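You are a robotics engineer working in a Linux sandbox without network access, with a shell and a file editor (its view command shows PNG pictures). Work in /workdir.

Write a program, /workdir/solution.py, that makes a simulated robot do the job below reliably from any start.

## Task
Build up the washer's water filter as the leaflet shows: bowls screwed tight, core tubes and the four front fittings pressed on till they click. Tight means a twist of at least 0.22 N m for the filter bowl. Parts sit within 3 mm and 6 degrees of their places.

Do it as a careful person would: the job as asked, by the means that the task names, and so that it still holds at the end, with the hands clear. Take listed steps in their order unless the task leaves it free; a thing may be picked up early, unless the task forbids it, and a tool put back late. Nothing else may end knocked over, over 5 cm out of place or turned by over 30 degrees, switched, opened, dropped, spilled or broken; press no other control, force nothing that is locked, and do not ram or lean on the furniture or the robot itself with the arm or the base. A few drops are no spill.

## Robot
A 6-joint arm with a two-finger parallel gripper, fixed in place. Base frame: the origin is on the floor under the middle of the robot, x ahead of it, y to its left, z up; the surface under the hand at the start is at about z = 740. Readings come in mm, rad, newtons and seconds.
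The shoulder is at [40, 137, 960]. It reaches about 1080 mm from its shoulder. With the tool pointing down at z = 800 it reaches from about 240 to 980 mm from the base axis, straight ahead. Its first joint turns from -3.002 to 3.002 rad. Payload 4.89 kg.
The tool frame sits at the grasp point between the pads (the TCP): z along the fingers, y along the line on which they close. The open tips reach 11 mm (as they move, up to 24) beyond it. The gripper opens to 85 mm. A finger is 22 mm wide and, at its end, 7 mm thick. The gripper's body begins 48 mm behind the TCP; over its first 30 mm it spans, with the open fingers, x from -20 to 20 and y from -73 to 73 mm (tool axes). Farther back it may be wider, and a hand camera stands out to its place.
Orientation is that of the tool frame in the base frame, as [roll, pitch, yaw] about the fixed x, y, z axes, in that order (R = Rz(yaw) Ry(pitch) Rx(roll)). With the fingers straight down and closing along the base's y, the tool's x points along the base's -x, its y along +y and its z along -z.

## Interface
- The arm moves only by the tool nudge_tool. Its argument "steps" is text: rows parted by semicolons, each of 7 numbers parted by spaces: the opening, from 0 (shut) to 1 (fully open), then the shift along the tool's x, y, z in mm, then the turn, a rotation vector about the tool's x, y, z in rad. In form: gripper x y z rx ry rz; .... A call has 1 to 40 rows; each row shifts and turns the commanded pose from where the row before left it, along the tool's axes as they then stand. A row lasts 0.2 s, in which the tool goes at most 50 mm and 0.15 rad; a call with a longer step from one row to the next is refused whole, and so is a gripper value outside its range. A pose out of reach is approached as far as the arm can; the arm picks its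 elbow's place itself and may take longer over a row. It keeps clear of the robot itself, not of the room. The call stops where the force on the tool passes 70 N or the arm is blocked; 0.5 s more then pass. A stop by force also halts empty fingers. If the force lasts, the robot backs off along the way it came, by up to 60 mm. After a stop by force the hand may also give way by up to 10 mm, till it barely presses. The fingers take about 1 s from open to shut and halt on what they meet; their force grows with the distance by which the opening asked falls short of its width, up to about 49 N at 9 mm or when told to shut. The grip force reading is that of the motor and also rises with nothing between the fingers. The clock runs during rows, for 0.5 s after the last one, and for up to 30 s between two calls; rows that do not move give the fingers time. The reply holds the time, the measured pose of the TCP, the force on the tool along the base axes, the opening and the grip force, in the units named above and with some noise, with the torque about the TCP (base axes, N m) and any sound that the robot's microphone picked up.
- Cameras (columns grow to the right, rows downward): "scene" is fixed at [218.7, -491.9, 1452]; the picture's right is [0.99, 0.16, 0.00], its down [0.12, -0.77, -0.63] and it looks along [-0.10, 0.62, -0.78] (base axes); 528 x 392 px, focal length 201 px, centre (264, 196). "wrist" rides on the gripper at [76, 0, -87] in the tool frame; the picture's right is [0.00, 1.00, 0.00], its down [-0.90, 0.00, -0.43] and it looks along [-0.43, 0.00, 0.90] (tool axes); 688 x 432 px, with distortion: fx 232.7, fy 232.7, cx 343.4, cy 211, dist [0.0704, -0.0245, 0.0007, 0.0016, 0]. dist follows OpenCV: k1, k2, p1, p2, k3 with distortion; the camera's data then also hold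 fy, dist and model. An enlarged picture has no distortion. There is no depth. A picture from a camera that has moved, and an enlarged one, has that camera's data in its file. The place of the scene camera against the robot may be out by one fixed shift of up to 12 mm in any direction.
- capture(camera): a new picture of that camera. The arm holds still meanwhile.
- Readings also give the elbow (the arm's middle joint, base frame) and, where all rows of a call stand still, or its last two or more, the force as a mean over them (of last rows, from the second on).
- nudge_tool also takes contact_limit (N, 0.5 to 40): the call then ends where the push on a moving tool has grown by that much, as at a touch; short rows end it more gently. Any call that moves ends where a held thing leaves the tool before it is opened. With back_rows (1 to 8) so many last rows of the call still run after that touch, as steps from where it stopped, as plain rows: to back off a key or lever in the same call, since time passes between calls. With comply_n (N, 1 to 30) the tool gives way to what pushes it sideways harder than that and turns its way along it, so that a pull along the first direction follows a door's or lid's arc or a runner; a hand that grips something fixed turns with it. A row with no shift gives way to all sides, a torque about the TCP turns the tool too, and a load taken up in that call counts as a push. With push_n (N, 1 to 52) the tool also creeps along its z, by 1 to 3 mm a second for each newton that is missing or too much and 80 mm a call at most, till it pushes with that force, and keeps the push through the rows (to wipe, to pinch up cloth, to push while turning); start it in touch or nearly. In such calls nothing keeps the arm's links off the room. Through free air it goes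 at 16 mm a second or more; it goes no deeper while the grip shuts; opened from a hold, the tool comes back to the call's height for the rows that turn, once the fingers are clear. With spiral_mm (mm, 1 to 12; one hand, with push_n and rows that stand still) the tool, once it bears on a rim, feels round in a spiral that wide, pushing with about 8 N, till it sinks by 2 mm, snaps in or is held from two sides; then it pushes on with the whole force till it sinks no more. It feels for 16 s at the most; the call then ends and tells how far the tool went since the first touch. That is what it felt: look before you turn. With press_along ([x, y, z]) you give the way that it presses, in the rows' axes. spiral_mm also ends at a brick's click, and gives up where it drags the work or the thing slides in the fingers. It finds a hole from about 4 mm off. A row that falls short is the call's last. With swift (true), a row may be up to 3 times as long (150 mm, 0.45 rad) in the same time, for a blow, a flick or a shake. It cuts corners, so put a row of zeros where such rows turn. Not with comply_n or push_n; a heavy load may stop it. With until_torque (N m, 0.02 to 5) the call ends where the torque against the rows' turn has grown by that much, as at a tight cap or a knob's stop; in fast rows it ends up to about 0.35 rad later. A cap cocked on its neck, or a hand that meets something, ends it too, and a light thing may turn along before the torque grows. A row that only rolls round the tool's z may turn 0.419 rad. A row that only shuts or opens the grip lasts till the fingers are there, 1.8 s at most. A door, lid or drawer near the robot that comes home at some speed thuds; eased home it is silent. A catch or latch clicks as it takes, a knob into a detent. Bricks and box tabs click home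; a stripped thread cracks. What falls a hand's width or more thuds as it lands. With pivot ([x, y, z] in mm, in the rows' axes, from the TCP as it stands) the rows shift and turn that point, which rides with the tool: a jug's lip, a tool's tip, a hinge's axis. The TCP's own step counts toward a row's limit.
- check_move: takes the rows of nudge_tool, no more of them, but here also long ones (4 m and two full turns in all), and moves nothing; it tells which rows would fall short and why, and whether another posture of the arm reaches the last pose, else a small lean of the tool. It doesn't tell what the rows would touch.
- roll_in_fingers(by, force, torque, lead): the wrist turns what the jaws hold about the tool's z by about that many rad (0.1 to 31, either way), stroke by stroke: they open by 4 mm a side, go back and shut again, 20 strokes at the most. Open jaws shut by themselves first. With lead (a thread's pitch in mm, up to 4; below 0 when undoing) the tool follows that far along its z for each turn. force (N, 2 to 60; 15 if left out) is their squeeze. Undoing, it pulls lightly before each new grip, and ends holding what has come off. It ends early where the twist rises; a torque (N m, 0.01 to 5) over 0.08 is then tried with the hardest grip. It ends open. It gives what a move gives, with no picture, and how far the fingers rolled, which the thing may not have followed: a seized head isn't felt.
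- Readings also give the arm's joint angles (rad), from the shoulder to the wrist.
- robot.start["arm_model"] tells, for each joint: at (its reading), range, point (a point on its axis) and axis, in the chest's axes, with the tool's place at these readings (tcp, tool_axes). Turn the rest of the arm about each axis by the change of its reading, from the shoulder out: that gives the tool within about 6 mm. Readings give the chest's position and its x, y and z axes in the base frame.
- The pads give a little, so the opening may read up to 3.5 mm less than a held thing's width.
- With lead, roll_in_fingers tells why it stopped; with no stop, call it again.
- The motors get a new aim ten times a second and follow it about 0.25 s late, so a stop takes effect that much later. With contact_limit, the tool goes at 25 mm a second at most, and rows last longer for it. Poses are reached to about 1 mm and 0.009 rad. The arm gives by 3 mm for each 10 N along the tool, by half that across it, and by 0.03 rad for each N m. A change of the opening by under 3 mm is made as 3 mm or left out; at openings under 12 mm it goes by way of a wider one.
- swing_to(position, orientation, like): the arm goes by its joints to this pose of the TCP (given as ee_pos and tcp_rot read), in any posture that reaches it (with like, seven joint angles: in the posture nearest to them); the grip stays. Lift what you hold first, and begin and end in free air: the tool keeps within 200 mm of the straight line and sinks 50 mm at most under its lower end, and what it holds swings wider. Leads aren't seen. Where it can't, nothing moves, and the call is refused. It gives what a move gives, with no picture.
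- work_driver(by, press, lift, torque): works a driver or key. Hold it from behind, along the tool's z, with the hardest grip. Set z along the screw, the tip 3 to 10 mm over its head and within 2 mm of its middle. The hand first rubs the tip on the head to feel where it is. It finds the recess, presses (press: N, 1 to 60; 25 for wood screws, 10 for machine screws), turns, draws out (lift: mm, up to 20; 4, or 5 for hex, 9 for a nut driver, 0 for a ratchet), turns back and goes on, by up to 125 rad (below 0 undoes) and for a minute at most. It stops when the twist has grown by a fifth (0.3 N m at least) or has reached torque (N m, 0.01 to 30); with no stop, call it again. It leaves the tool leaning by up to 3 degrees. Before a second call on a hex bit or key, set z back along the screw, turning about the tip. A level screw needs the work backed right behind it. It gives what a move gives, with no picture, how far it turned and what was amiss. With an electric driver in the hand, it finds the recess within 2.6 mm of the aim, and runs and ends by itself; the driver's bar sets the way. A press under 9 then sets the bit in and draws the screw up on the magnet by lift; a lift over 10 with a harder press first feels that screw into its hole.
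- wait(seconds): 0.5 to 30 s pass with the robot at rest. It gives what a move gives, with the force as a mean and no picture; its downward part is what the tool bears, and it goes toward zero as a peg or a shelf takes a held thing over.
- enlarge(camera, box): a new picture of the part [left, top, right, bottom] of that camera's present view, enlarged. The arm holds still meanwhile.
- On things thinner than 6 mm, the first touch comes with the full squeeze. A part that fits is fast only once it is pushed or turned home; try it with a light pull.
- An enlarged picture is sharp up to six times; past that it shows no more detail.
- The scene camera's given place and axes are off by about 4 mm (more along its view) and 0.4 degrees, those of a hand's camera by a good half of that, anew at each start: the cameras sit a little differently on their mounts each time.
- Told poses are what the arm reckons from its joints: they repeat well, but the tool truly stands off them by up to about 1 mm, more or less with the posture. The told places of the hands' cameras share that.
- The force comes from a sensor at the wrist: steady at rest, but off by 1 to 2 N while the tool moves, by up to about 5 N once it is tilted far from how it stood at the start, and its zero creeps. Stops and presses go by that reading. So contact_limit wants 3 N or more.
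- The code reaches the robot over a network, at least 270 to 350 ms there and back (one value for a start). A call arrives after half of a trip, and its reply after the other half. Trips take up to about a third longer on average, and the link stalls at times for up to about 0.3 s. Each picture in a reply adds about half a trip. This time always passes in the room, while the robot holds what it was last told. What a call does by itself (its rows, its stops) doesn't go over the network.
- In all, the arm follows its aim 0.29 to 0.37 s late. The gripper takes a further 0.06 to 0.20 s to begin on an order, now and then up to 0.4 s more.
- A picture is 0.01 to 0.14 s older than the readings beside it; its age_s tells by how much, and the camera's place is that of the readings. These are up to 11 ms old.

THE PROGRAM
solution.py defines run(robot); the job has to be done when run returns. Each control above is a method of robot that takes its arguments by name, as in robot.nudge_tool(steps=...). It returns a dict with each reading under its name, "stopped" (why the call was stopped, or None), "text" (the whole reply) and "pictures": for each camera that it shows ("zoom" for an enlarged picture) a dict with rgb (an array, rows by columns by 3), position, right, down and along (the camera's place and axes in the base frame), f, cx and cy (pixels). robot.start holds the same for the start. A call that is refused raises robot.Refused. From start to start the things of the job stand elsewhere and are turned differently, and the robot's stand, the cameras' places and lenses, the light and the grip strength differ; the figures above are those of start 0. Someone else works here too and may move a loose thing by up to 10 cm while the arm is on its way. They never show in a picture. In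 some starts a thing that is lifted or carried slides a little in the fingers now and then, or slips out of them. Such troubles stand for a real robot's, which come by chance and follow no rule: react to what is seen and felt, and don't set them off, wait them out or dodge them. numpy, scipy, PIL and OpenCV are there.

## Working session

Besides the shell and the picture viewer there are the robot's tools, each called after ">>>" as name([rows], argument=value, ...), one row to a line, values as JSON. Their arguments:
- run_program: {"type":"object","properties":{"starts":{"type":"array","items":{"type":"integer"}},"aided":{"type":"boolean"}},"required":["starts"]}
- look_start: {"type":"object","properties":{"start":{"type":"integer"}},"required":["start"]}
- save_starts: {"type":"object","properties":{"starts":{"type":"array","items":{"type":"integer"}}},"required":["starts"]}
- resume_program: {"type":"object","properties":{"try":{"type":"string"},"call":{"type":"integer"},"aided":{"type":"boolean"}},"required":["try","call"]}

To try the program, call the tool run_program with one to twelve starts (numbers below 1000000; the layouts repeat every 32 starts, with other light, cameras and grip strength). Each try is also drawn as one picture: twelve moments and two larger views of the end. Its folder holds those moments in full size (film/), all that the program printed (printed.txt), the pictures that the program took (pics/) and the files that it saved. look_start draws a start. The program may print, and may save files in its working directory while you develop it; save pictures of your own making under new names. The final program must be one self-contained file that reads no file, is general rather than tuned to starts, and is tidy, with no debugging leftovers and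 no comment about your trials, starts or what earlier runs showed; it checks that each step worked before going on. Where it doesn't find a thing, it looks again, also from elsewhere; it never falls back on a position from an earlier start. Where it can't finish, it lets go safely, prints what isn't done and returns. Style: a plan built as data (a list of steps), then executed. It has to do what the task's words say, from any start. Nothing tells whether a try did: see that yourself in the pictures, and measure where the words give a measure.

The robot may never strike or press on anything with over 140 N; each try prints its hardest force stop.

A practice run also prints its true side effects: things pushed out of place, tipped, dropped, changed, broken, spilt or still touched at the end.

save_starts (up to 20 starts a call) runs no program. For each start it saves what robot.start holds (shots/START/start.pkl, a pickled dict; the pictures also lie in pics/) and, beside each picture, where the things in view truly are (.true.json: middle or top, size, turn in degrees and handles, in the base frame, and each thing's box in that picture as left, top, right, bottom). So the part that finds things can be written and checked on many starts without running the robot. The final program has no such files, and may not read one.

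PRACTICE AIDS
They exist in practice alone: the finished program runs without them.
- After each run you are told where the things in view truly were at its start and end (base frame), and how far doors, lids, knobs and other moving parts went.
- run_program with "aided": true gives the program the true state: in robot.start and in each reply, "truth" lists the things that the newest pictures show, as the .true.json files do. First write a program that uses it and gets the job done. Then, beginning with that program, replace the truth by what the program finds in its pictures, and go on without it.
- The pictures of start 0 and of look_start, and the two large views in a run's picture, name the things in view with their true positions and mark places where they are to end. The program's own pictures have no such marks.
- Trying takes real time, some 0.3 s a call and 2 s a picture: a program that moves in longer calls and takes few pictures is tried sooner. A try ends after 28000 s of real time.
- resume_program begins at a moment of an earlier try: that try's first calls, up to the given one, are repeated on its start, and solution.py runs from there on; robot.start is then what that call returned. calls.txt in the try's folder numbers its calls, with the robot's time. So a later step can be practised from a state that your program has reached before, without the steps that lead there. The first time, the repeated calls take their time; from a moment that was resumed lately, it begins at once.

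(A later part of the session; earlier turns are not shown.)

View /tmp/m_scene0.png

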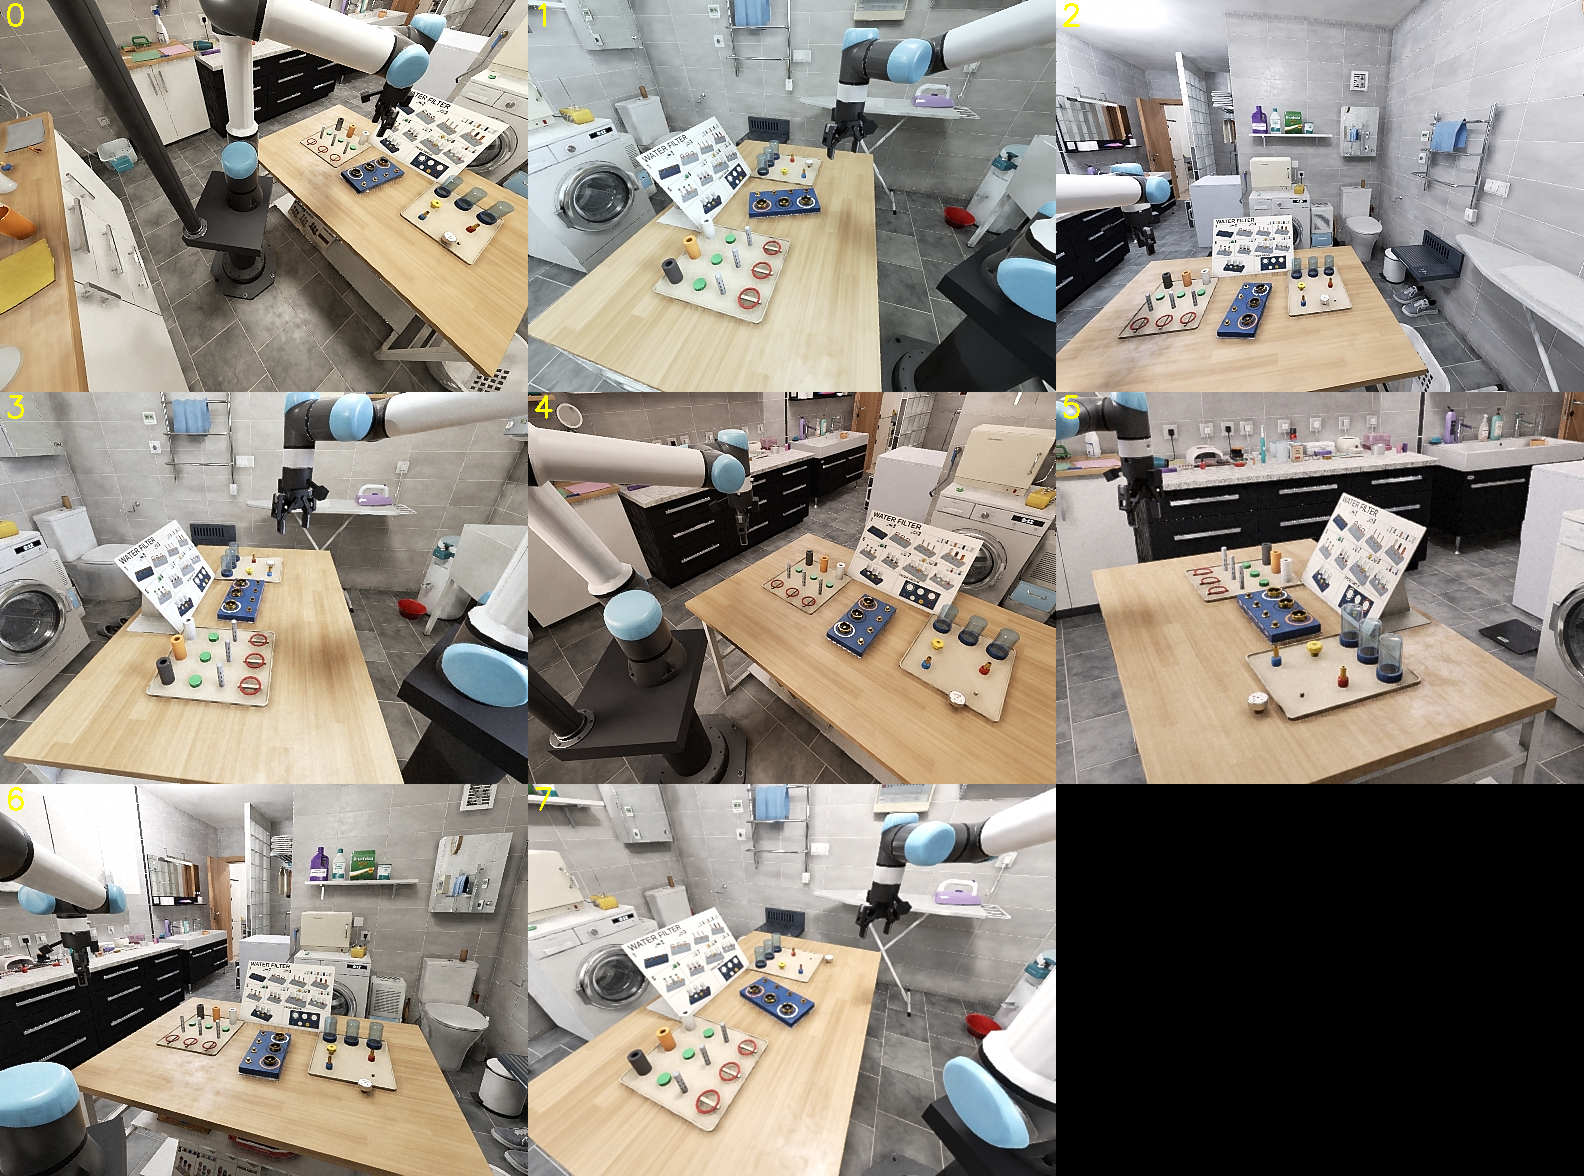

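View /tmp/m_wrist0.png

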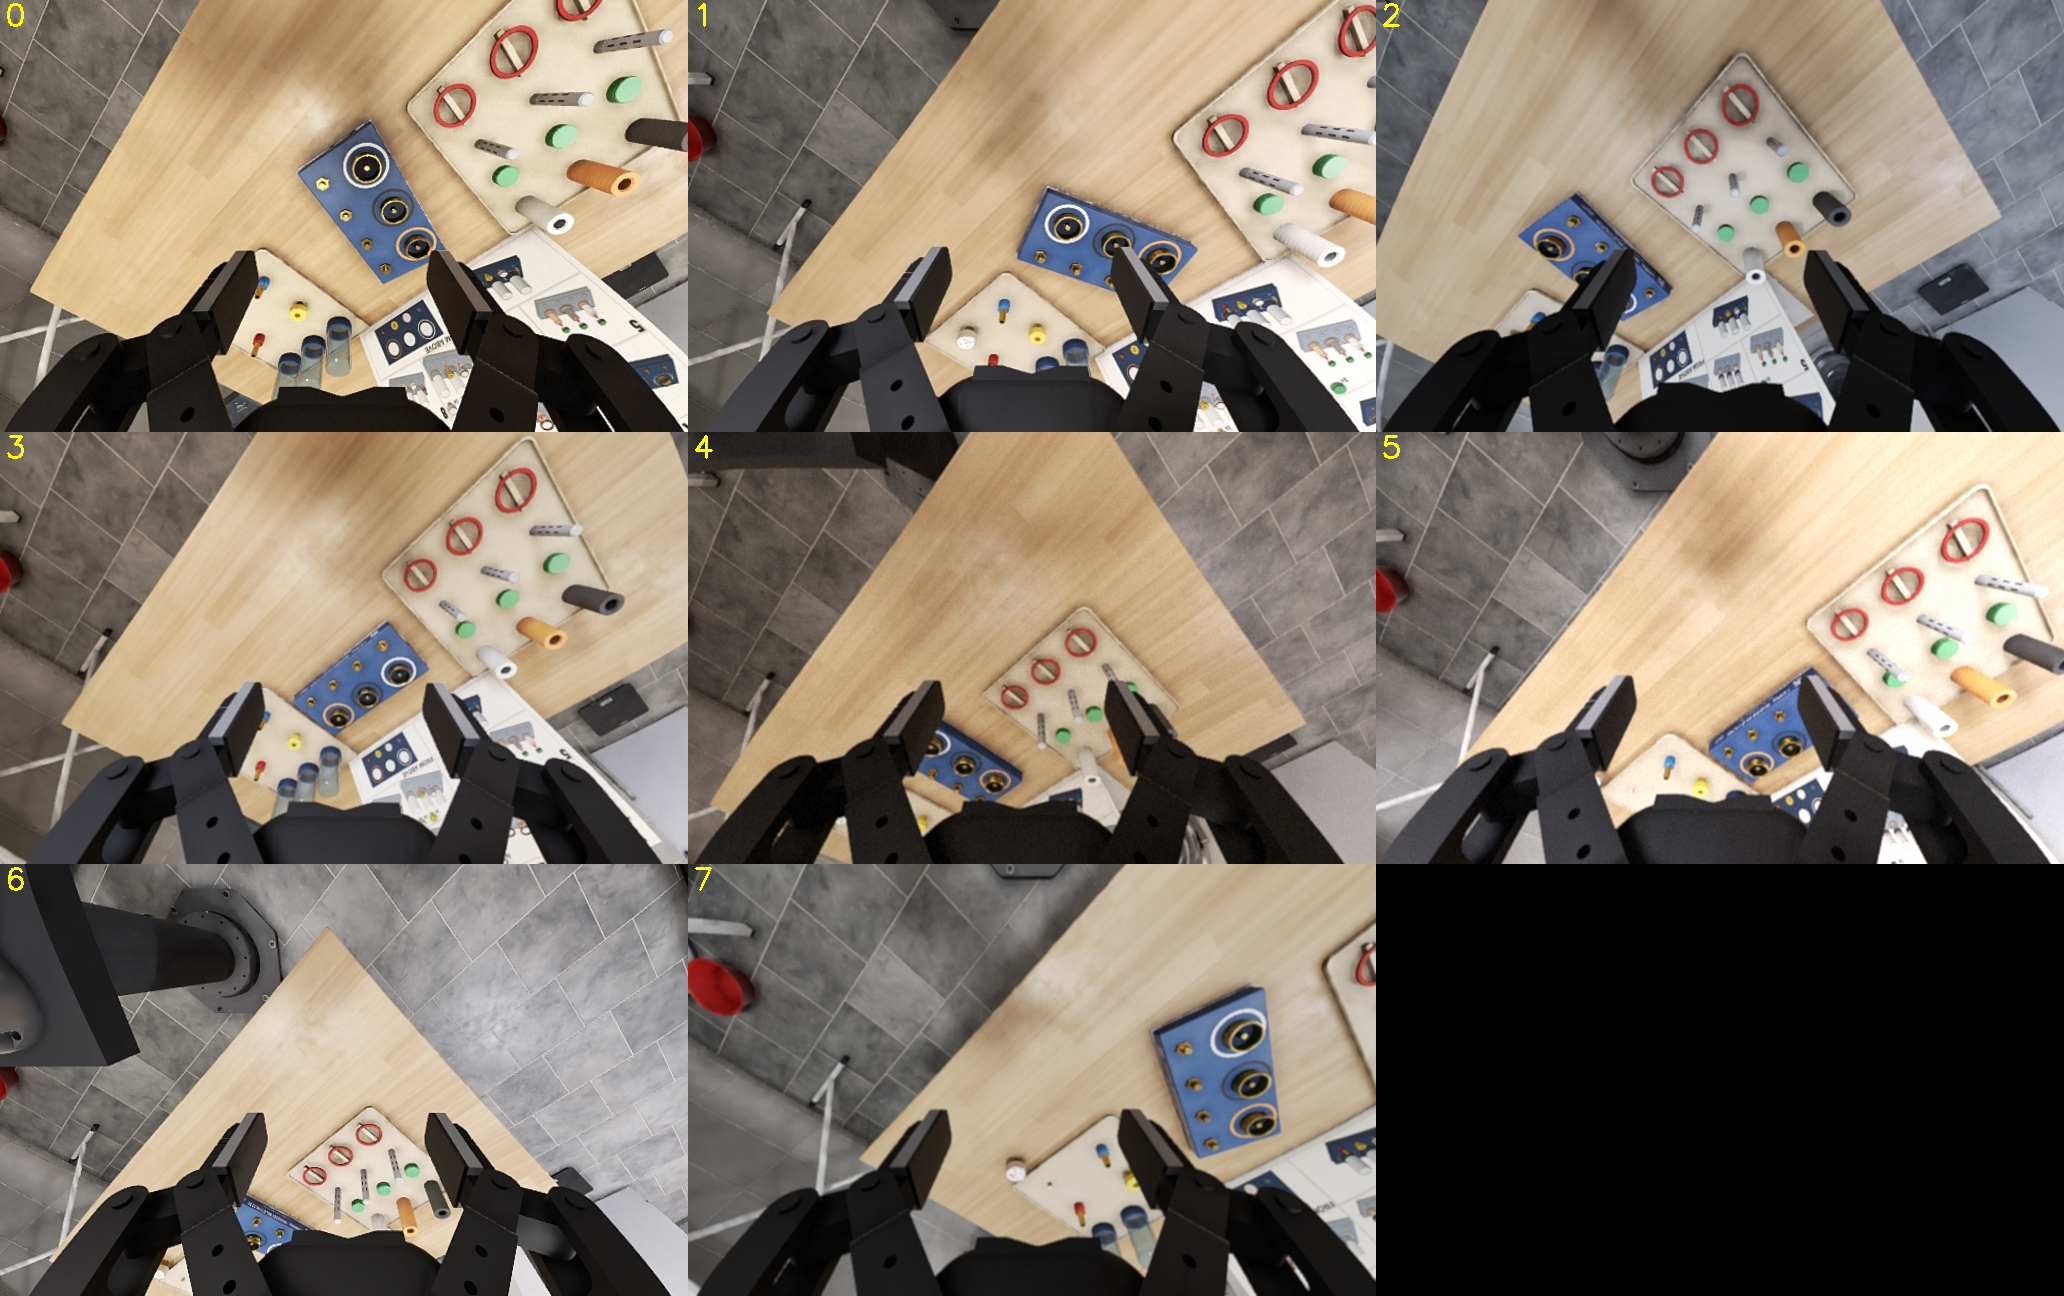

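```bash
cd /workdir; head -75 /tmp/all.txt; grep -B3 -A3 hose /tmp/all.txt
```

```text
0 [522.5, 202.7, 1037.9] [-3.14, 0.0, 3.142] [0.0, 0.1, 960.1] [ 218.7 -491.9 1452. ] 201.0 232.7
     carbon cartridge [495.0, 636.0, 780.0] [34.0, 34.0, 70.0] -45.0 [745.0, 815.0]
     cartridge cap [442.0, 583.0, 752.0] [33.0, 33.0, 14.0] -45.0 [745.0, 758.0]
     cartridge cap [502.0, 523.0, 752.0] [33.0, 33.0, 14.0] -45.0 [745.0, 758.0]
     cartridge cap [562.0, 463.0, 752.0] [33.0, 33.0, 14.0] -45.0 [745.0, 758.0]
     core tube [392.0, 534.0, 784.0] [15.0, 15.0, 79.0] -45.0 [745.0, 824.0]
     core tube [452.0, 474.0, 784.0] [15.0, 15.0, 79.0] -45.0 [745.0, 824.0]
     core tube [513.0, 414.0, 784.0] [15.0, 15.0, 79.0] -45.0 [745.0, 824.0]
     filter bowl [916.0, 194.0, 793.0] [56.0, 56.0, 97.0] -45.0 [745.0, 842.0]
     filter bowl [976.0, 134.0, 793.0] [56.0, 56.0, 97.0] -45.0 [745.0, 842.0]
     filter bowl [1036.0, 74.0, 793.0] [56.0, 56.0, 97.0] -45.0 [745.0, 842.0]
     filter head [626.0, 263.0, 763.0] [274.0, 139.0, 46.0] 34.0 [740.0, 786.0]
     resin cartridge [555.0, 576.0, 780.0] [34.0, 34.0, 70.0] -45.0 [745.0, 815.0]
     seal ring [339.0, 481.0, 755.0] [56.0, 56.0, 4.0] -45.0 [753.0, 757.0]
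     seal ring [399.0, 421.0, 755.0] [56.0, 56.0, 4.0] -45.0 [753.0, 757.0]
     seal ring [459.0, 361.0, 755.0] [56.0, 56.0, 4.0] -45.0 [753.0, 757.0]
     sediment cartridge [615.0, 516.0, 780.0] [34.0, 34.0, 70.0] -45.0 [745.0, 815.0]
1 [522.8, 202.3, 1008.8] [3.142, 0.0, -3.141] [-0.1, 0.0, 959.9] [  59.4  644.7 1294.6] 220.8 232.7
     carbon cartridge [530.0, 742.0, 780.0] [34.0, 34.0, 70.0] -45.0 [745.0, 815.0]
     cartridge cap [477.0, 689.0, 752.0] [33.0, 33.0, 14.0] -45.0 [745.0, 758.0]
     cartridge cap [537.0, 629.0, 752.0] [33.0, 33.0, 14.0] -45.0 [745.0, 758.0]
     cartridge cap [598.0, 569.0, 752.0] [33.0, 33.0, 14.0] -45.0 [745.0, 758.0]
     core tube [428.0, 640.0, 784.0] [15.0, 15.0, 79.0] -45.0 [745.0, 824.0]
     core tube [488.0, 580.0, 784.0] [15.0, 15.0, 79.0] -45.0 [745.0, 824.0]
     core tube [548.0, 520.0, 784.0] [15.0, 15.0, 79.0] -45.0 [745.0, 824.0]
     filter bowl [951.0, 301.0, 793.0] [56.0, 56.0, 97.0] -45.0 [745.0, 842.0]
     filter bowl [1011.0, 240.0, 793.0] [56.0, 56.0, 97.0] -45.0 [745.0, 842.0]
     filter bowl [1071.0, 180.0, 793.0] [56.0, 56.0, 97.0] -45.0 [745.0, 842.0]
     filter head [683.0, 328.0, 763.0] [274.0, 139.0, 46.0] 68.0 [740.0, 786.0]
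     resin cartridge [590.0, 682.0, 780.0] [34.0, 34.0, 70.0] -45.0 [745.0, 815.0]
     seal ring [374.0, 587.0, 755.0] [56.0, 56.0, 4.0] -45.0 [753.0, 757.0]
     seal ring [435.0, 527.0, 755.0] [56.0, 56.0, 4.0] -45.0 [753.0, 757.0]
     seal ring [495.0, 467.0, 755.0] [56.0, 56.0, 4.0] -45.0 [753.0, 757.0]
     sediment cartridge [651.0, 622.0, 780.0] [34.0, 34.0, 70.0] -45.0 [745.0, 815.0]
2 [439.3, 415.5, 1056.6] [-3.142, 0.0, 3.142] [0.0, 0.1, 960.0] [ 230.4 -492.7 1458.7] 215.3 232.7
     carbon cartridge [530.0, 601.0, 780.0] [34.0, 34.0, 70.0] -45.0 [745.0, 815.0]
     cartridge cap [477.0, 548.0, 752.0] [33.0, 33.0, 14.0] -45.0 [745.0, 758.0]
     cartridge cap [537.0, 488.0, 752.0] [33.0, 33.0, 14.0] -45.0 [745.0, 758.0]
     cartridge cap [598.0, 428.0, 752.0] [33.0, 33.0, 14.0] -45.0 [745.0, 758.0]
     core tube [428.0, 498.0, 784.0] [15.0, 15.0, 79.0] -45.0 [745.0, 824.0]
     core tube [488.0, 438.0, 784.0] [15.0, 15.0, 79.0] -45.0 [745.0, 824.0]
     core tube [548.0, 378.0, 784.0] [15.0, 15.0, 79.0] -45.0 [745.0, 824.0]
     filter bowl [951.0, 159.0, 793.0] [56.0, 56.0, 97.0] -45.0 [745.0, 842.0]
     filter bowl [1011.0, 99.0, 793.0] [56.0, 56.0, 97.0] -45.0 [745.0, 842.0]
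     filter bowl [1071.0, 39.0, 793.0] [56.0, 56.0, 97.0] -45.0 [745.0, 842.0]
     filter head [668.0, 180.0, 763.0] [274.0, 139.0, 46.0] -146.0 [740.0, 786.0]
     resin cartridge [590.0, 541.0, 780.0] [34.0, 34.0, 70.0] -45.0 [745.0, 815.0]
     seal ring [374.0, 445.0, 755.0] [56.0, 56.0, 4.0] -45.0 [753.0, 757.0]
     seal ring [435.0, 385.0, 755.0] [56.0, 56.0, 4.0] -45.0 [753.0, 757.0]
     seal ring [495.0, 325.0, 755.0] [56.0, 56.0, 4.0] -45.0 [753.0, 757.0]
     sediment cartridge [651.0, 481.0, 780.0] [34.0, 34.0, 70.0] -45.0 [745.0, 815.0]
3 [538.4, 155.4, 1089.1] [-3.141, 0.0, -3.142] [0.0, -0.0, 960.0] [  58.8  642.8 1295.6] 247.9 232.7
     carbon cartridge [566.0, 566.0, 780.0] [34.0, 34.0, 70.0] -45.0 [745.0, 815.0]
     cartridge cap [513.0, 513.0, 752.0] [33.0, 33.0, 14.0] -45.0 [745.0, 758.0]
     cartridge cap [573.0, 453.0, 752.0] [33.0, 33.0, 14.0] -45.0 [745.0, 758.0]
     cartridge cap [633.0, 392.0, 752.0] [33.0, 33.0, 14.0] -45.0 [745.0, 758.0]
     core tube [463.0, 463.0, 784.0] [15.0, 15.0, 79.0] -45.0 [745.0, 824.0]
     core tube [523.0, 403.0, 784.0] [15.0, 15.0, 79.0] -45.0 [745.0, 824.0]
     core tube [583.0, 343.0, 784.0] [15.0, 15.0, 79.0] -45.0 [745.0, 824.0]
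     filter bowl [986.0, 124.0, 793.0] [56.0, 56.0, 97.0] -45.0 [745.0, 842.0]
     filter bowl [1047.0, 64.0, 793.0] [56.0, 56.0, 97.0] -45.0 [745.0, 842.0]
     filter bowl [1107.0, 4.0, 793.0] [56.0, 56.0, 97.0] -45.0 [745.0, 842.0]
     filter head [758.0, 188.0, 763.0] [274.0, 139.0, 46.0] -47.0 [740.0, 786.0]
     resin cartridge [626.0, 506.0, 780.0] [34.0, 34.0, 70.0] -45.0 [745.0, 815.0]
     seal ring [410.0, 410.0, 755.0] [56.0, 56.0, 4.0] -45.0 [753.0, 757.0]
     seal ring [470.0, 350.0, 755.0] [56.0, 56.0, 4.0] -45.0 [753.0, 757.0]
     seal ring [530.0, 290.0, 755.0] [56.0, 56.0, 4.0] -45.0 [753.0, 757.0]
     sediment cartridge [686.0, 445.0, 780.0] [34.0, 34.0, 70.0] -45.0 [745.0, 815.0]
4 [310.6, 317.3, 1038.2] [-3.141, 0.0, 3.14] [-0.1, 0.0, 960.1] [ 400.7 -489.8 1454. ] 265.8 232.7
     carbon cartridge [565.0, 566.0, 780.0] [34.0, 34.0, 70.0] -45.0 [745.0, 815.0]
     cartridge cap [512.0, 513.0, 752.0] [33.0, 33.0, 14.0] -45.0 [745.0, 758.0]
     cartridge cap [573.0, 453.0, 752.0] [33.0, 33.0, 14.0] -45.0 [745.0, 758.0]
     cartridge cap [633.0, 393.0, 752.0] [33.0, 33.0, 14.0] -45.0 [745.0, 758.0]
     core tube [463.0, 463.0, 784.0] [15.0, 15.0, 79.0] -45.0 [745.0, 824.0]
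     core tube [523.0, 403.0, 784.0] [15.0, 15.0, 79.0] -45.0 [745.0, 824.0]
     filter bowl [1011.0, 240.0, 793.0] [56.0, 56.0, 97.0] -45.0 [745.0, 842.0]
     filter bowl [1071.0, 180.0, 793.0] [56.0, 56.0, 97.0] -45.0 [745.0, 842.0]
     filter head [692.0, 364.0, 763.0] [274.0, 139.0, 46.0] 51.0 [740.0, 786.0]
     inlet hose tail [820.0, 148.0, 767.0] [23.0, 23.0, 45.0] -45.0 [745.0, 790.0]
     resin cartridge [590.0, 682.0, 780.0] [34.0, 34.0, 70.0] -45.0 [745.0, 815.0]
     seal ring [374.0, 587.0, 755.0] [56.0, 56.0, 4.0] -45.0 [753.0, 757.0]
     seal ring [435.0, 527.0, 755.0] [56.0, 56.0, 4.0] -45.0 [753.0, 757.0]
```

```bash
mkdir -p /workdir/dev; cd /workdir; cat > dev/base.py <<'E'
import numpy as np, cv2, pickle
from scipy.spatial.transform import Rotation as Rot
def Rof(r): return Rot.from_euler('xyz', r['tcp_rot']).as_matrix()
def down(yaw):
    # tool x points along base direction yaw+180deg
    return Rot.from_euler('z', yaw).as_matrix() @ np.diag([-1.,1,-1])
class A:
    def __init__(s, robot):
        s.r=robot; s.last=robot.start; s.g=1.0
    @property
    def p(s): return np.array(s.last['ee_pos'],float)
    @property
    def R(s): return Rof(s.last)
    def rows(s,p,R,g=None,step=45,p0=None,R0=None):
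        g=s.g if g is None else g
        p0=s.p if p0 is None else p0; R0=s.R if R0 is None else R0
        rv=Rot.from_matrix(R0.T@R).as_rotvec(); d=np.array(p,float)-p0
        n=int(max(1,np.ceil(np.linalg.norm(d)/step),np.ceil(np.linalg.norm(rv)/0.14)))
        out=[]
        for i in range(n):
            Ri=R0@Rot.from_rotvec(rv*i/n).as_matrix()
            out.append([g,*(Ri.T@d/n),*(rv/n)])
        return out
    def nudge(s,rows,**k):
        s.last=s.r.nudge_tool(steps='; '.join(' '.join(f'{x:.4f}' for x in r) for r in rows),**k)
        s.g=rows[-1][0]
        return s.last
    def go(s,p,R=None,g=None,step=45,**k):
        R=s.R if R is None else R
        r=s.nudge(s.rows(p,R,g,step),**k)
        print('go',np.round(p,1),'->',r['ee_pos'],r['tcp_rot'],r['ft_force'],r['opening'],r['stopped'])
        return r
def look_R(cam_along, yaw):
    pass
E
cat dev/base.py > solution.py; cat >> solution.py <<'E'
def run(robot):
    a=A(robot)
    print(robot.start['truth'] if 'truth' in robot.start else None)
    R=down(np.pi/4)
    r=a.go([640,330,1050],R)
    print(r['text']); print(r.keys(), r['pictures'].keys())
    R2=R@Rot.from_euler('y',-0.35).as_matrix()
    print(R2)
    r=a.go([720,400,1000],R2)
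    r=robot.capture(camera='wrist'); print(r['text'],r.keys())
    for box in [[200,60,500,260],[60,40,360,240],[330,40,630,240]]:
        r=robot.enlarge(camera='wrist',box=box); print(r['text'],{k:(v if k!='rgb' else v.shape) for k,v in r['pictures']['zoom'].items()})
    r=robot.enlarge(camera='scene',box=[380,80,510,180]); print(r['text'],{k:(v if k!='rgb' else v.shape) for k,v in r['pictures']['zoom'].items()})
E
```

```text
(no output)
```

>>> run_program(starts=[0], aided=true)

```text
start 0: the program ran to its end; ended at 6 s after 7 calls; force stops 0; side effects: none; picture: runs/004_start0/film.png
truly, at the start (base frame, mm): filter head middle [626.0, 263.0, 763.0], turned 34.0 degrees; seal ring middle [339.0, 481.0, 755.0], turned -45.0 degrees; sediment cartridge middle [615.0, 516.0, 780.0], turned -45.0 degrees; cartridge cap middle [442.0, 583.0, 752.0], turned -45.0 degrees; seal ring middle [399.0, 421.0, 755.0], turned -45.0 degrees; carbon cartridge middle [495.0, 636.0, 780.0], turned -45.0 degrees; cartridge cap middle [502.0, 523.0, 752.0], turned -45.0 degrees; seal ring middle [459.0, 361.0, 755.0], turned -45.0 degrees; resin cartridge middle [555.0, 576.0, 780.0], turned -45.0 degrees; cartridge cap middle [562.0, 463.0, 752.0], turned -45.0 degrees; core tube middle [392.0, 534.0, 784.0], turned -45.0 degrees; filter bowl middle [916.0, 194.0, 793.0], turned -45.0 degrees; core tube middle [452.0, 474.0, 784.0], turned -45.0 degrees; filter bowl middle [976.0, 134.0, 793.0], turned -45.0 degrees; core tube middle [513.0, 414.0, 784.0], turned -45.0 degrees; filter bowl middle [1036.0, 74.0, 793.0], turned -45.0 degrees
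truly, at the end (base frame, mm): filter head middle [626.0, 263.0, 763.0], turned 34.0 degrees; sediment cartridge middle [615.0, 516.0, 780.0], turned -45.0 degrees; cartridge cap middle [442.0, 583.0, 752.0], turned -45.0 degrees; carbon cartridge middle [495.0, 636.0, 780.0], turned -45.0 degrees; cartridge cap middle [502.0, 523.0, 752.0], turned -45.0 degrees; seal ring middle [459.0, 361.0, 755.0], turned -45.0 degrees; resin cartridge middle [555.0, 576.0, 780.0], turned -45.0 degrees; cartridge cap middle [562.0, 463.0, 752.0], turned -45.0 degrees; core tube middle [392.0, 534.0, 784.0], turned -45.0 degrees; filter bowl middle [916.0, 194.0, 793.0], turned -45.0 degrees; core tube middle [452.0, 474.0, 784.0], turned -45.0 degrees; filter bowl middle [976.0, 134.0, 793.0], turned -45.0 degrees; core tube middle [513.0, 414.0, 784.0], turned -45.0 degrees; filter bowl middle [1036.0, 74.0, 793.0], turned -45.0 degrees; inlet hose tail middle [785.0, 42.0, 767.0], turned -45.0 degrees; outlet hose tail middle [951.0, 10.0, 767.0], turned -45.0 degrees
e tube', 'centre': [513.0, 414.0, 784.0], 'size': [15.0, 15.0, 79.0], 'yaw': -45.0, 'tilt': 0, 'foot_top_z': [745.0, 824.0]}, {'name': 'filter bowl', 'centre': [1036.0, 74.0, 793.0], 'size': [56.0, 56.0, 97.0], 'yaw': -45.0, 'tilt': 0, 'foot_top_z': [745.0, 842.0]}]
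go [ 640  330 1050] -> [639.7, 330.8, 1049.4] [3.138, -0.002, -2.36] [0.2, -0.4, -0.4] 85.0 None
t: 2.1
ee_pos: [639.7, 330.8, 1049.4]
tcp_rot: [3.138, -0.002, -2.36]
ft_force: [0.2, -0.4, -0.4]
wrist_torque: [0.05, 0.03, 0.03]
opening: 85.0
grasp_force: 0.1
joint angles: [0.316, 0.403, 0.0, 1.319, 1.719, 1.569, -0.466]
elbow: [215.7, 59.2, 1351.1]
joints allow a turn about the tool's z of: [3.491, -2.443]
chest position: [0.0, 0.1, 960.1]
chest axes: [[1.0, 0.0, 0.0], [0.0, 1.0, 0.0], [0.0, 0.0, 1.0]]
dict_keys(['stopped', 'text', 't', 'ee_pos', 'tcp_rot', 'ft_force', 'wrist_torque', 'opening', 'grasp_force', 'joint angles', 'elbow', "joints allow a turn about the tool's z of", 'chest position', 'chest axes', 'truth', 'pictures']) dict_keys([])
[[-0.66423682 -0.70710678  0.24246536]
 [-0.66423682  0.70710678  0.24246536]
 [-0.34289781  0.         -0.93937271]]
go [ 720  400 1000] -> [719.9, 399.2, 1000.5] [-3.14, 0.345, -2.353] [-1.0, 0.2, 0.4] 85.0 None
taken dict_keys(['stopped', 'text', 'taken', 'truth', 'pictures'])
2.21 times; it has an f, cx and cy of its own {'position': array([ 649.4,  327. , 1056.9]), 'right': array([-0.7105,  0.7037, -0.0035]), 'down': array([0.492 , 0.5002, 0.7125]), 'along': array([ 0.5031,  0.5045, -0.7017]), 'f': 513.5, 'cx': 331.2, 'cy': 325.4, 'age_s': 0.041, 'rgb': (433, 688, 3)}
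2.22 times; it has an f, cx and cy of its own {'position': array([ 649.4,  327. , 1056.9]), 'right': array([-0.7105,  0.7037, -0.0035]), 'down': array([0.492 , 0.5003, 0.7124]), 'along': array([ 0.5031,  0.5044, -0.7017]), 'f': 516.4, 'cx': 628.3, 'cy': 368.8, 'age_s': 0.051, 'rgb': (433, 688, 3)}
2.22 times; it has an f, cx and cy of its own {'position': array([ 649.4,  327. , 1056.9]), 'right': array([-0.7105,  0.7037, -0.0035]), 'down': array([0.492 , 0.5003, 0.7124]), 'along': array([ 0.5031,  0.5044, -0.7017]), 'f': 516.1, 'cx': 56.4, 'cy': 368.8, 'age_s': 0.031, 'rgb': (433, 688, 3)}
3.92 times; it has an f, cx and cy of its own {'position': array([ 218.7, -491.9, 1452. ]), 'right': array([0.9878, 0.1556, 0.    ]), 'down': array([ 0.1214, -0.7708, -0.6254]), 'along': array([-0.0973,  0.6178, -0.7803]), 'f': 787.8, 'cx': -445.5, 'cy': 454.7, 'age_s': 0.043, 'rgb': (392, 528, 3)}
```

```bash
cd /workdir; ls -R runs/004_start0; cat runs/004_start0/calls.txt
```

```text
runs/004_start0:
calls.txt
film
film.png
pics
printed.txt
solution.py

runs/004_start0/film:
00_0s.png
01_0s.png
02_0s.png
03_5s.png
04_5s.png
05_5s.png
06_5s.png
07_5s.png
08_5s.png
09_6s.png
10_6s.png
11_6s.png

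runs/004_start0/pics:
000_scene.json
000_scene.png
000_wrist.json
000_wrist.png
003_wrist.json
003_wrist.png
004_zoom.json
004_zoom.png
005_zoom.json
005_zoom.png
006_zoom.json
006_zoom.png
008_zoom.json
008_zoom.png
1 2.1 s nudge_tool
2 3.6 s nudge_tool
3 4.0 s capture
4 4.5 s enlarge
5 5.0 s enlarge
6 5.5 s enlarge
7 6.0 s enlarge
```

View /workdir/runs/004_start0/film.png

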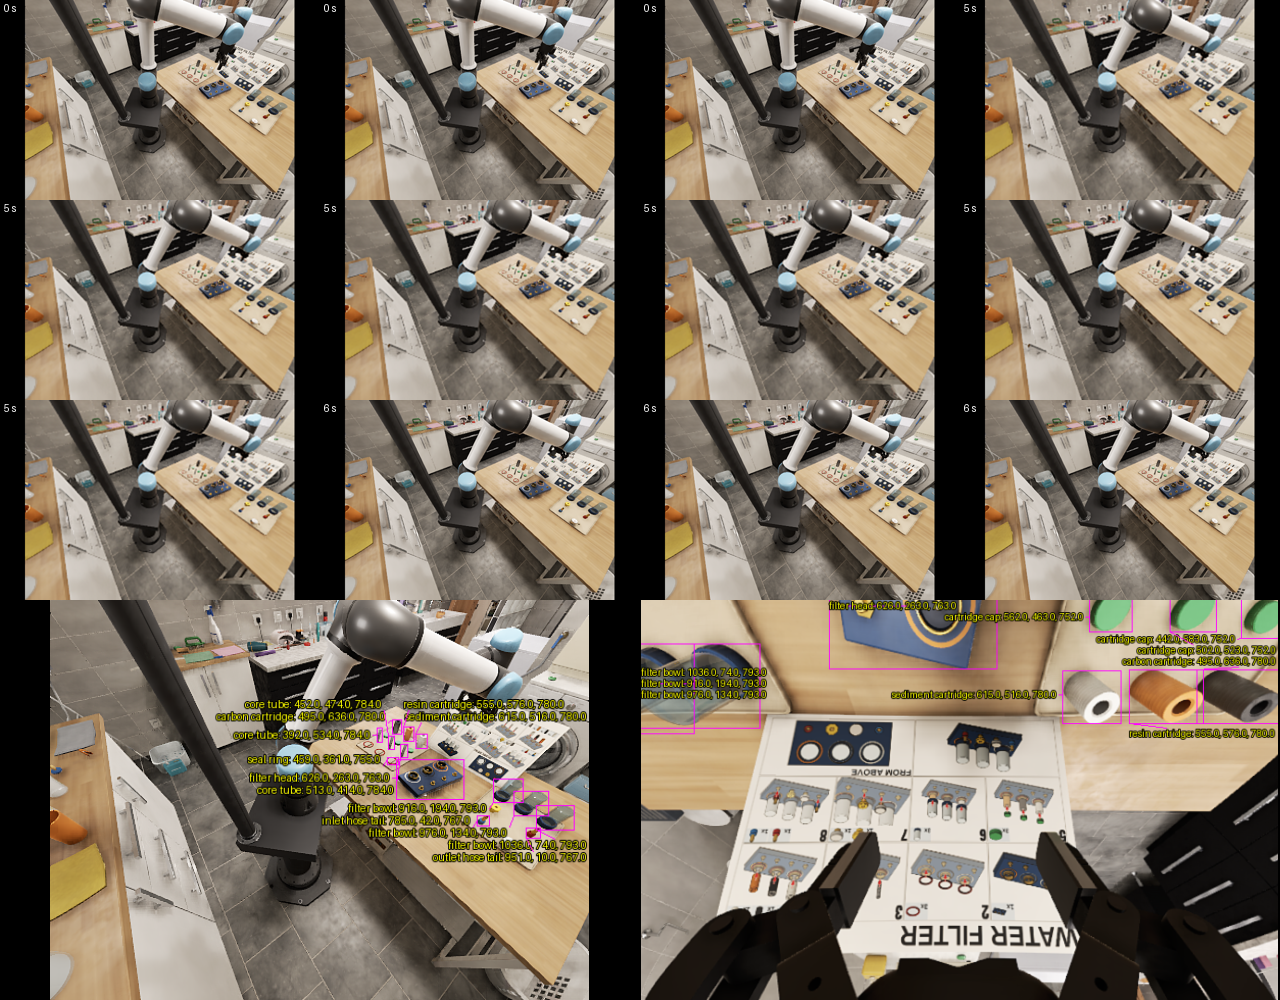

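```bash
cd /workdir; cat dev/base.py > solution.py; cat >> solution.py <<'E'
def run(robot):
    a=A(robot)
    R=down(np.pi/4)
    r=a.go([640,330,1050],R)
    R2=R@Rot.from_euler('y',-0.75).as_matrix()
    r=a.go([720,400,1040],R2)
    r=robot.capture(camera='wrist')
    for y in [20,100,180]:
      for x in [130,270,410]:
        r=robot.enlarge(camera='wrist',box=[x,y,x+150,y+95])
E
```

```text
(no output)
```

>>> run_program(starts=[0])

```text
start 0: the program ran to its end; ended at 9 s after 12 calls; force stops 0; side effects: none; picture: runs/005_start0/film.png
truly, at the start (base frame, mm): filter head middle [626.0, 263.0, 763.0], turned 34.0 degrees; seal ring middle [339.0, 481.0, 755.0], turned -45.0 degrees; sediment cartridge middle [615.0, 516.0, 780.0], turned -45.0 degrees; cartridge cap middle [442.0, 583.0, 752.0], turned -45.0 degrees; seal ring middle [399.0, 421.0, 755.0], turned -45.0 degrees; carbon cartridge middle [495.0, 636.0, 780.0], turned -45.0 degrees; cartridge cap middle [502.0, 523.0, 752.0], turned -45.0 degrees; seal ring middle [459.0, 361.0, 755.0], turned -45.0 degrees; resin cartridge middle [555.0, 576.0, 780.0], turned -45.0 degrees; cartridge cap middle [562.0, 463.0, 752.0], turned -45.0 degrees; core tube middle [392.0, 534.0, 784.0], turned -45.0 degrees; filter bowl middle [916.0, 194.0, 793.0], turned -45.0 degrees; core tube middle [452.0, 474.0, 784.0], turned -45.0 degrees; filter bowl middle [976.0, 134.0, 793.0], turned -45.0 degrees; core tube middle [513.0, 414.0, 784.0], turned -45.0 degrees; filter bowl middle [1036.0, 74.0, 793.0], turned -45.0 degrees
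truly, at the end (base frame, mm): filter head middle [626.0, 263.0, 763.0], turned 34.0 degrees; sediment cartridge middle [615.0, 516.0, 780.0], turned -45.0 degrees; carbon cartridge middle [495.0, 636.0, 780.0], turned -45.0 degrees; seal ring middle [459.0, 361.0, 755.0], turned -45.0 degrees; resin cartridge middle [555.0, 576.0, 780.0], turned -45.0 degrees; core tube middle [392.0, 534.0, 784.0], turned -45.0 degrees; filter bowl middle [916.0, 194.0, 793.0], turned -45.0 degrees; core tube middle [452.0, 474.0, 784.0], turned -45.0 degrees; filter bowl middle [976.0, 134.0, 793.0], turned -45.0 degrees; core tube middle [513.0, 414.0, 784.0], turned -45.0 degrees; filter bowl middle [1036.0, 74.0, 793.0], turned -45.0 degrees; inlet hose tail middle [785.0, 42.0, 767.0], turned -45.0 degrees; outlet hose tail middle [951.0, 10.0, 767.0], turned -45.0 degrees; pressure gauge middle [838.0, -50.0, 761.0], turned -2.0 degrees; shut-off wheel middle [852.0, 110.0, 759.0], turned -45.0 degrees; filter leaflet middle [867.0, 457.0, 873.0], turned -45.0 degrees
go [ 640  330 1050] -> [640.0, 330.7, 1049.0] [3.138, -0.004, -2.353] [0.2, -0.5, -0.5] 85.0 None
go [ 720  400 1040] -> [720.1, 398.7, 1041.1] [-3.136, 0.749, -2.36] [-1.5, 0.1, 1.2] 85.0 None
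```

```bash
cd /workdir; ls runs/005_start0/pics; python3 -c "
import cv2,glob,numpy as np
fs=sorted(glob.glob('runs/005_start0/pics/*zoom.png'))
ims=[cv2.imread(f) for f in fs]
M=np.vstack([np.hstack(ims[i*3:i*3+3]) for i in range(3)])
cv2.imwrite('/tmp/a.png',M[::-1,::-1])
cv2.imwrite('/tmp/b.png',cv2.resize(cv2.imread('runs/005_start0/pics/003_wrist.png')[::-1,::-1],None,fx=2,fy=2))
"
```

```text
000_scene.json
000_scene.png
000_wrist.json
000_wrist.png
003_wrist.json
003_wrist.png
004_zoom.json
004_zoom.png
006_zoom.json
006_zoom.png
007_zoom.json
007_zoom.png
008_zoom.json
008_zoom.png
009_zoom.json
009_zoom.png
010_zoom.json
010_zoom.png
011_zoom.json
011_zoom.png
012_zoom.json
012_zoom.png
013_zoom.json
013_zoom.png
```

View /tmp/a.png

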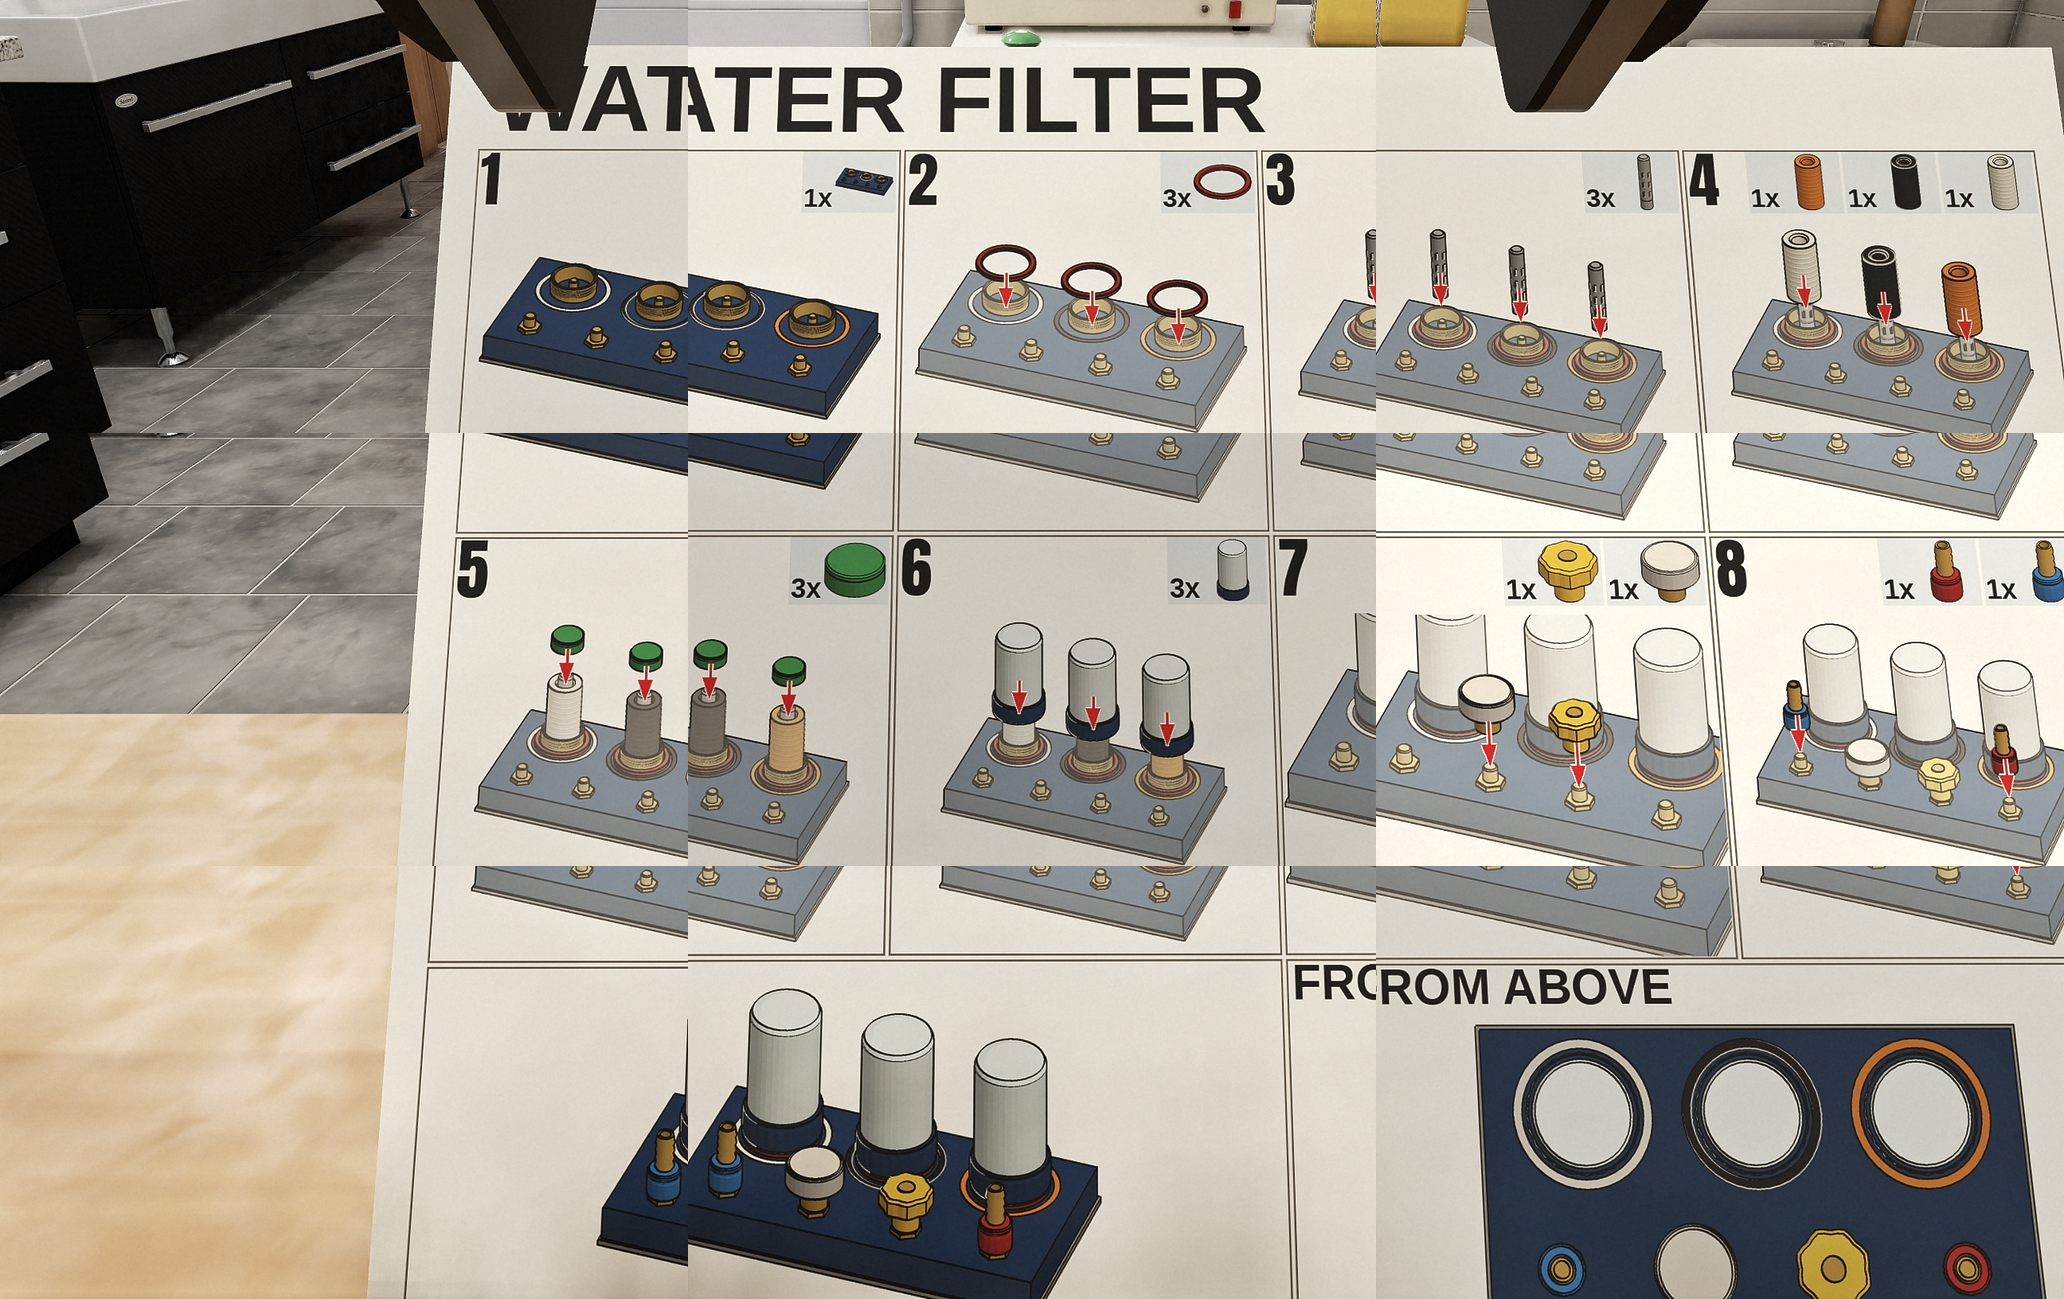

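View /tmp/b.png

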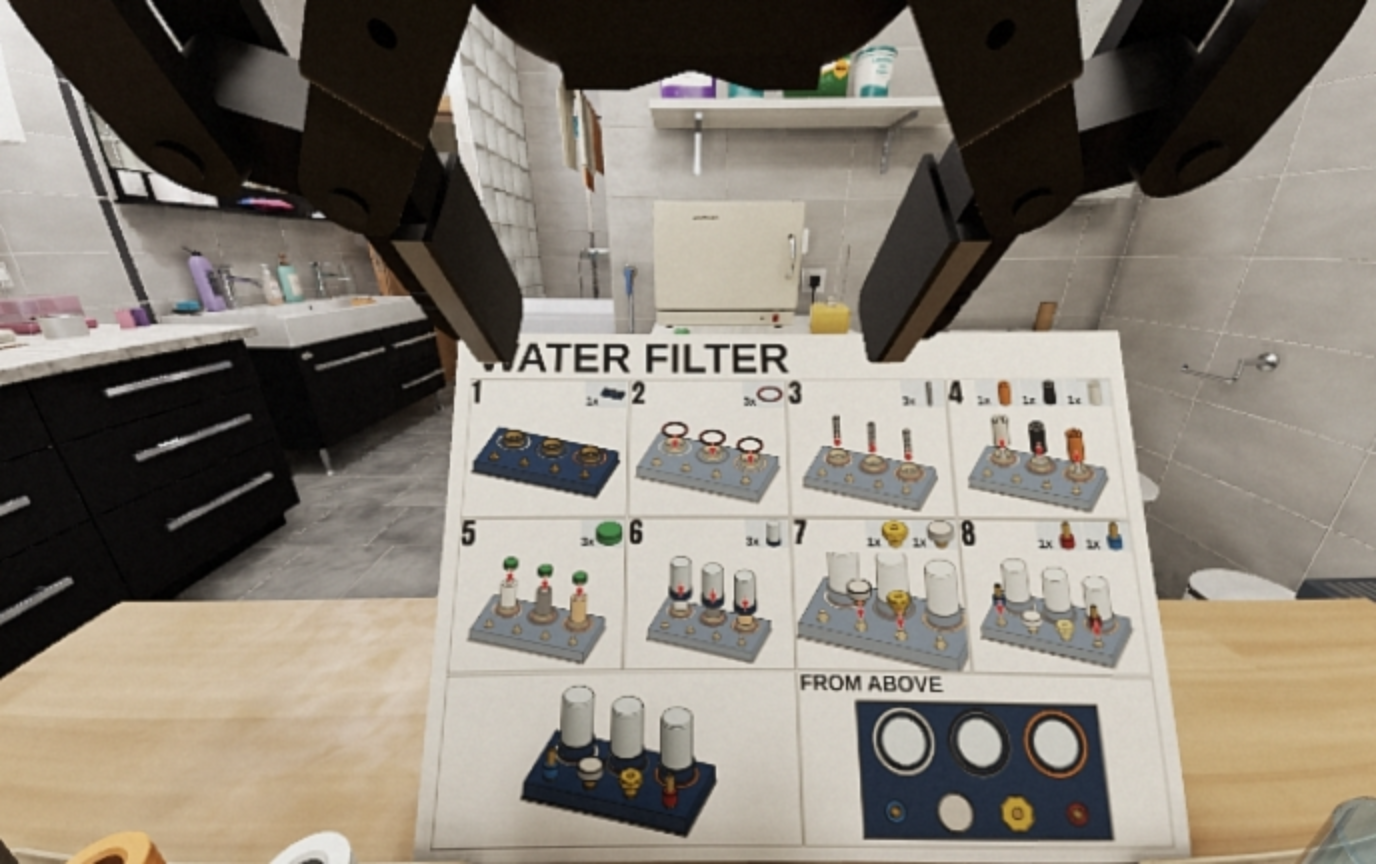

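```bash
cd /workdir; cat dev/base.py > solution.py; cat >> solution.py <<'E'
def proj(pic,P):
    d=np.array(P,float)-pic['position']
    z=d@pic['along']; x=d@pic['right']/z; y=d@pic['down']/z
    r2=x*x+y*y; k=1+0.0704*r2-0.0245*r2*r2
    return pic['cx']+pic['f']*x*k, pic['cy']+pic['f']*y*k
def zoom(robot,pic,P,w=115):
    u,v=proj(pic,P); h=w*432/688
    box=[int(u-w/2),int(v-h/2),int(u+w/2),int(v+h/2)]
    try:
        r=robot.enlarge(camera='wrist',box=box)
        return r
    except robot.Refused as e: print(e)
def run(robot):
    a=A(robot)
    T={}
    def cap():
        r=robot.capture(camera='wrist')
        for t in r['truth']: T[(t['name'],tuple(t['centre']))]=t
        return r['pictures']['wrist']
    R=down(np.pi/4)
    a.go([640,280,900],R)
    pic=cap()
    zoom(robot,pic,[626,263,770],400)
    for k in [-80,0,80]:
        zoom(robot,pic,[626+k*.829-15,263+k*.559+22,775],130)
    a.go([640,280,960],R)
    a.go([520,460,900],R)
    pic=cap()
    for P in [[459,361,755],[513,414,784],[562,463,752],[615,516,790],[452,474,800]]:
        zoom(robot,pic,P,130)
    a.go([640,280,960],R)
    a.go([880,60,900],R)
    pic=cap()
    for P in [[785,42,767],[951,10,767],[838,-50,761],[852,110,759],[976,134,793]]:
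        zoom(robot,pic,P,130)
    for k,t in sorted(T.items()): print(t)
E
```

```text
(no output)
```

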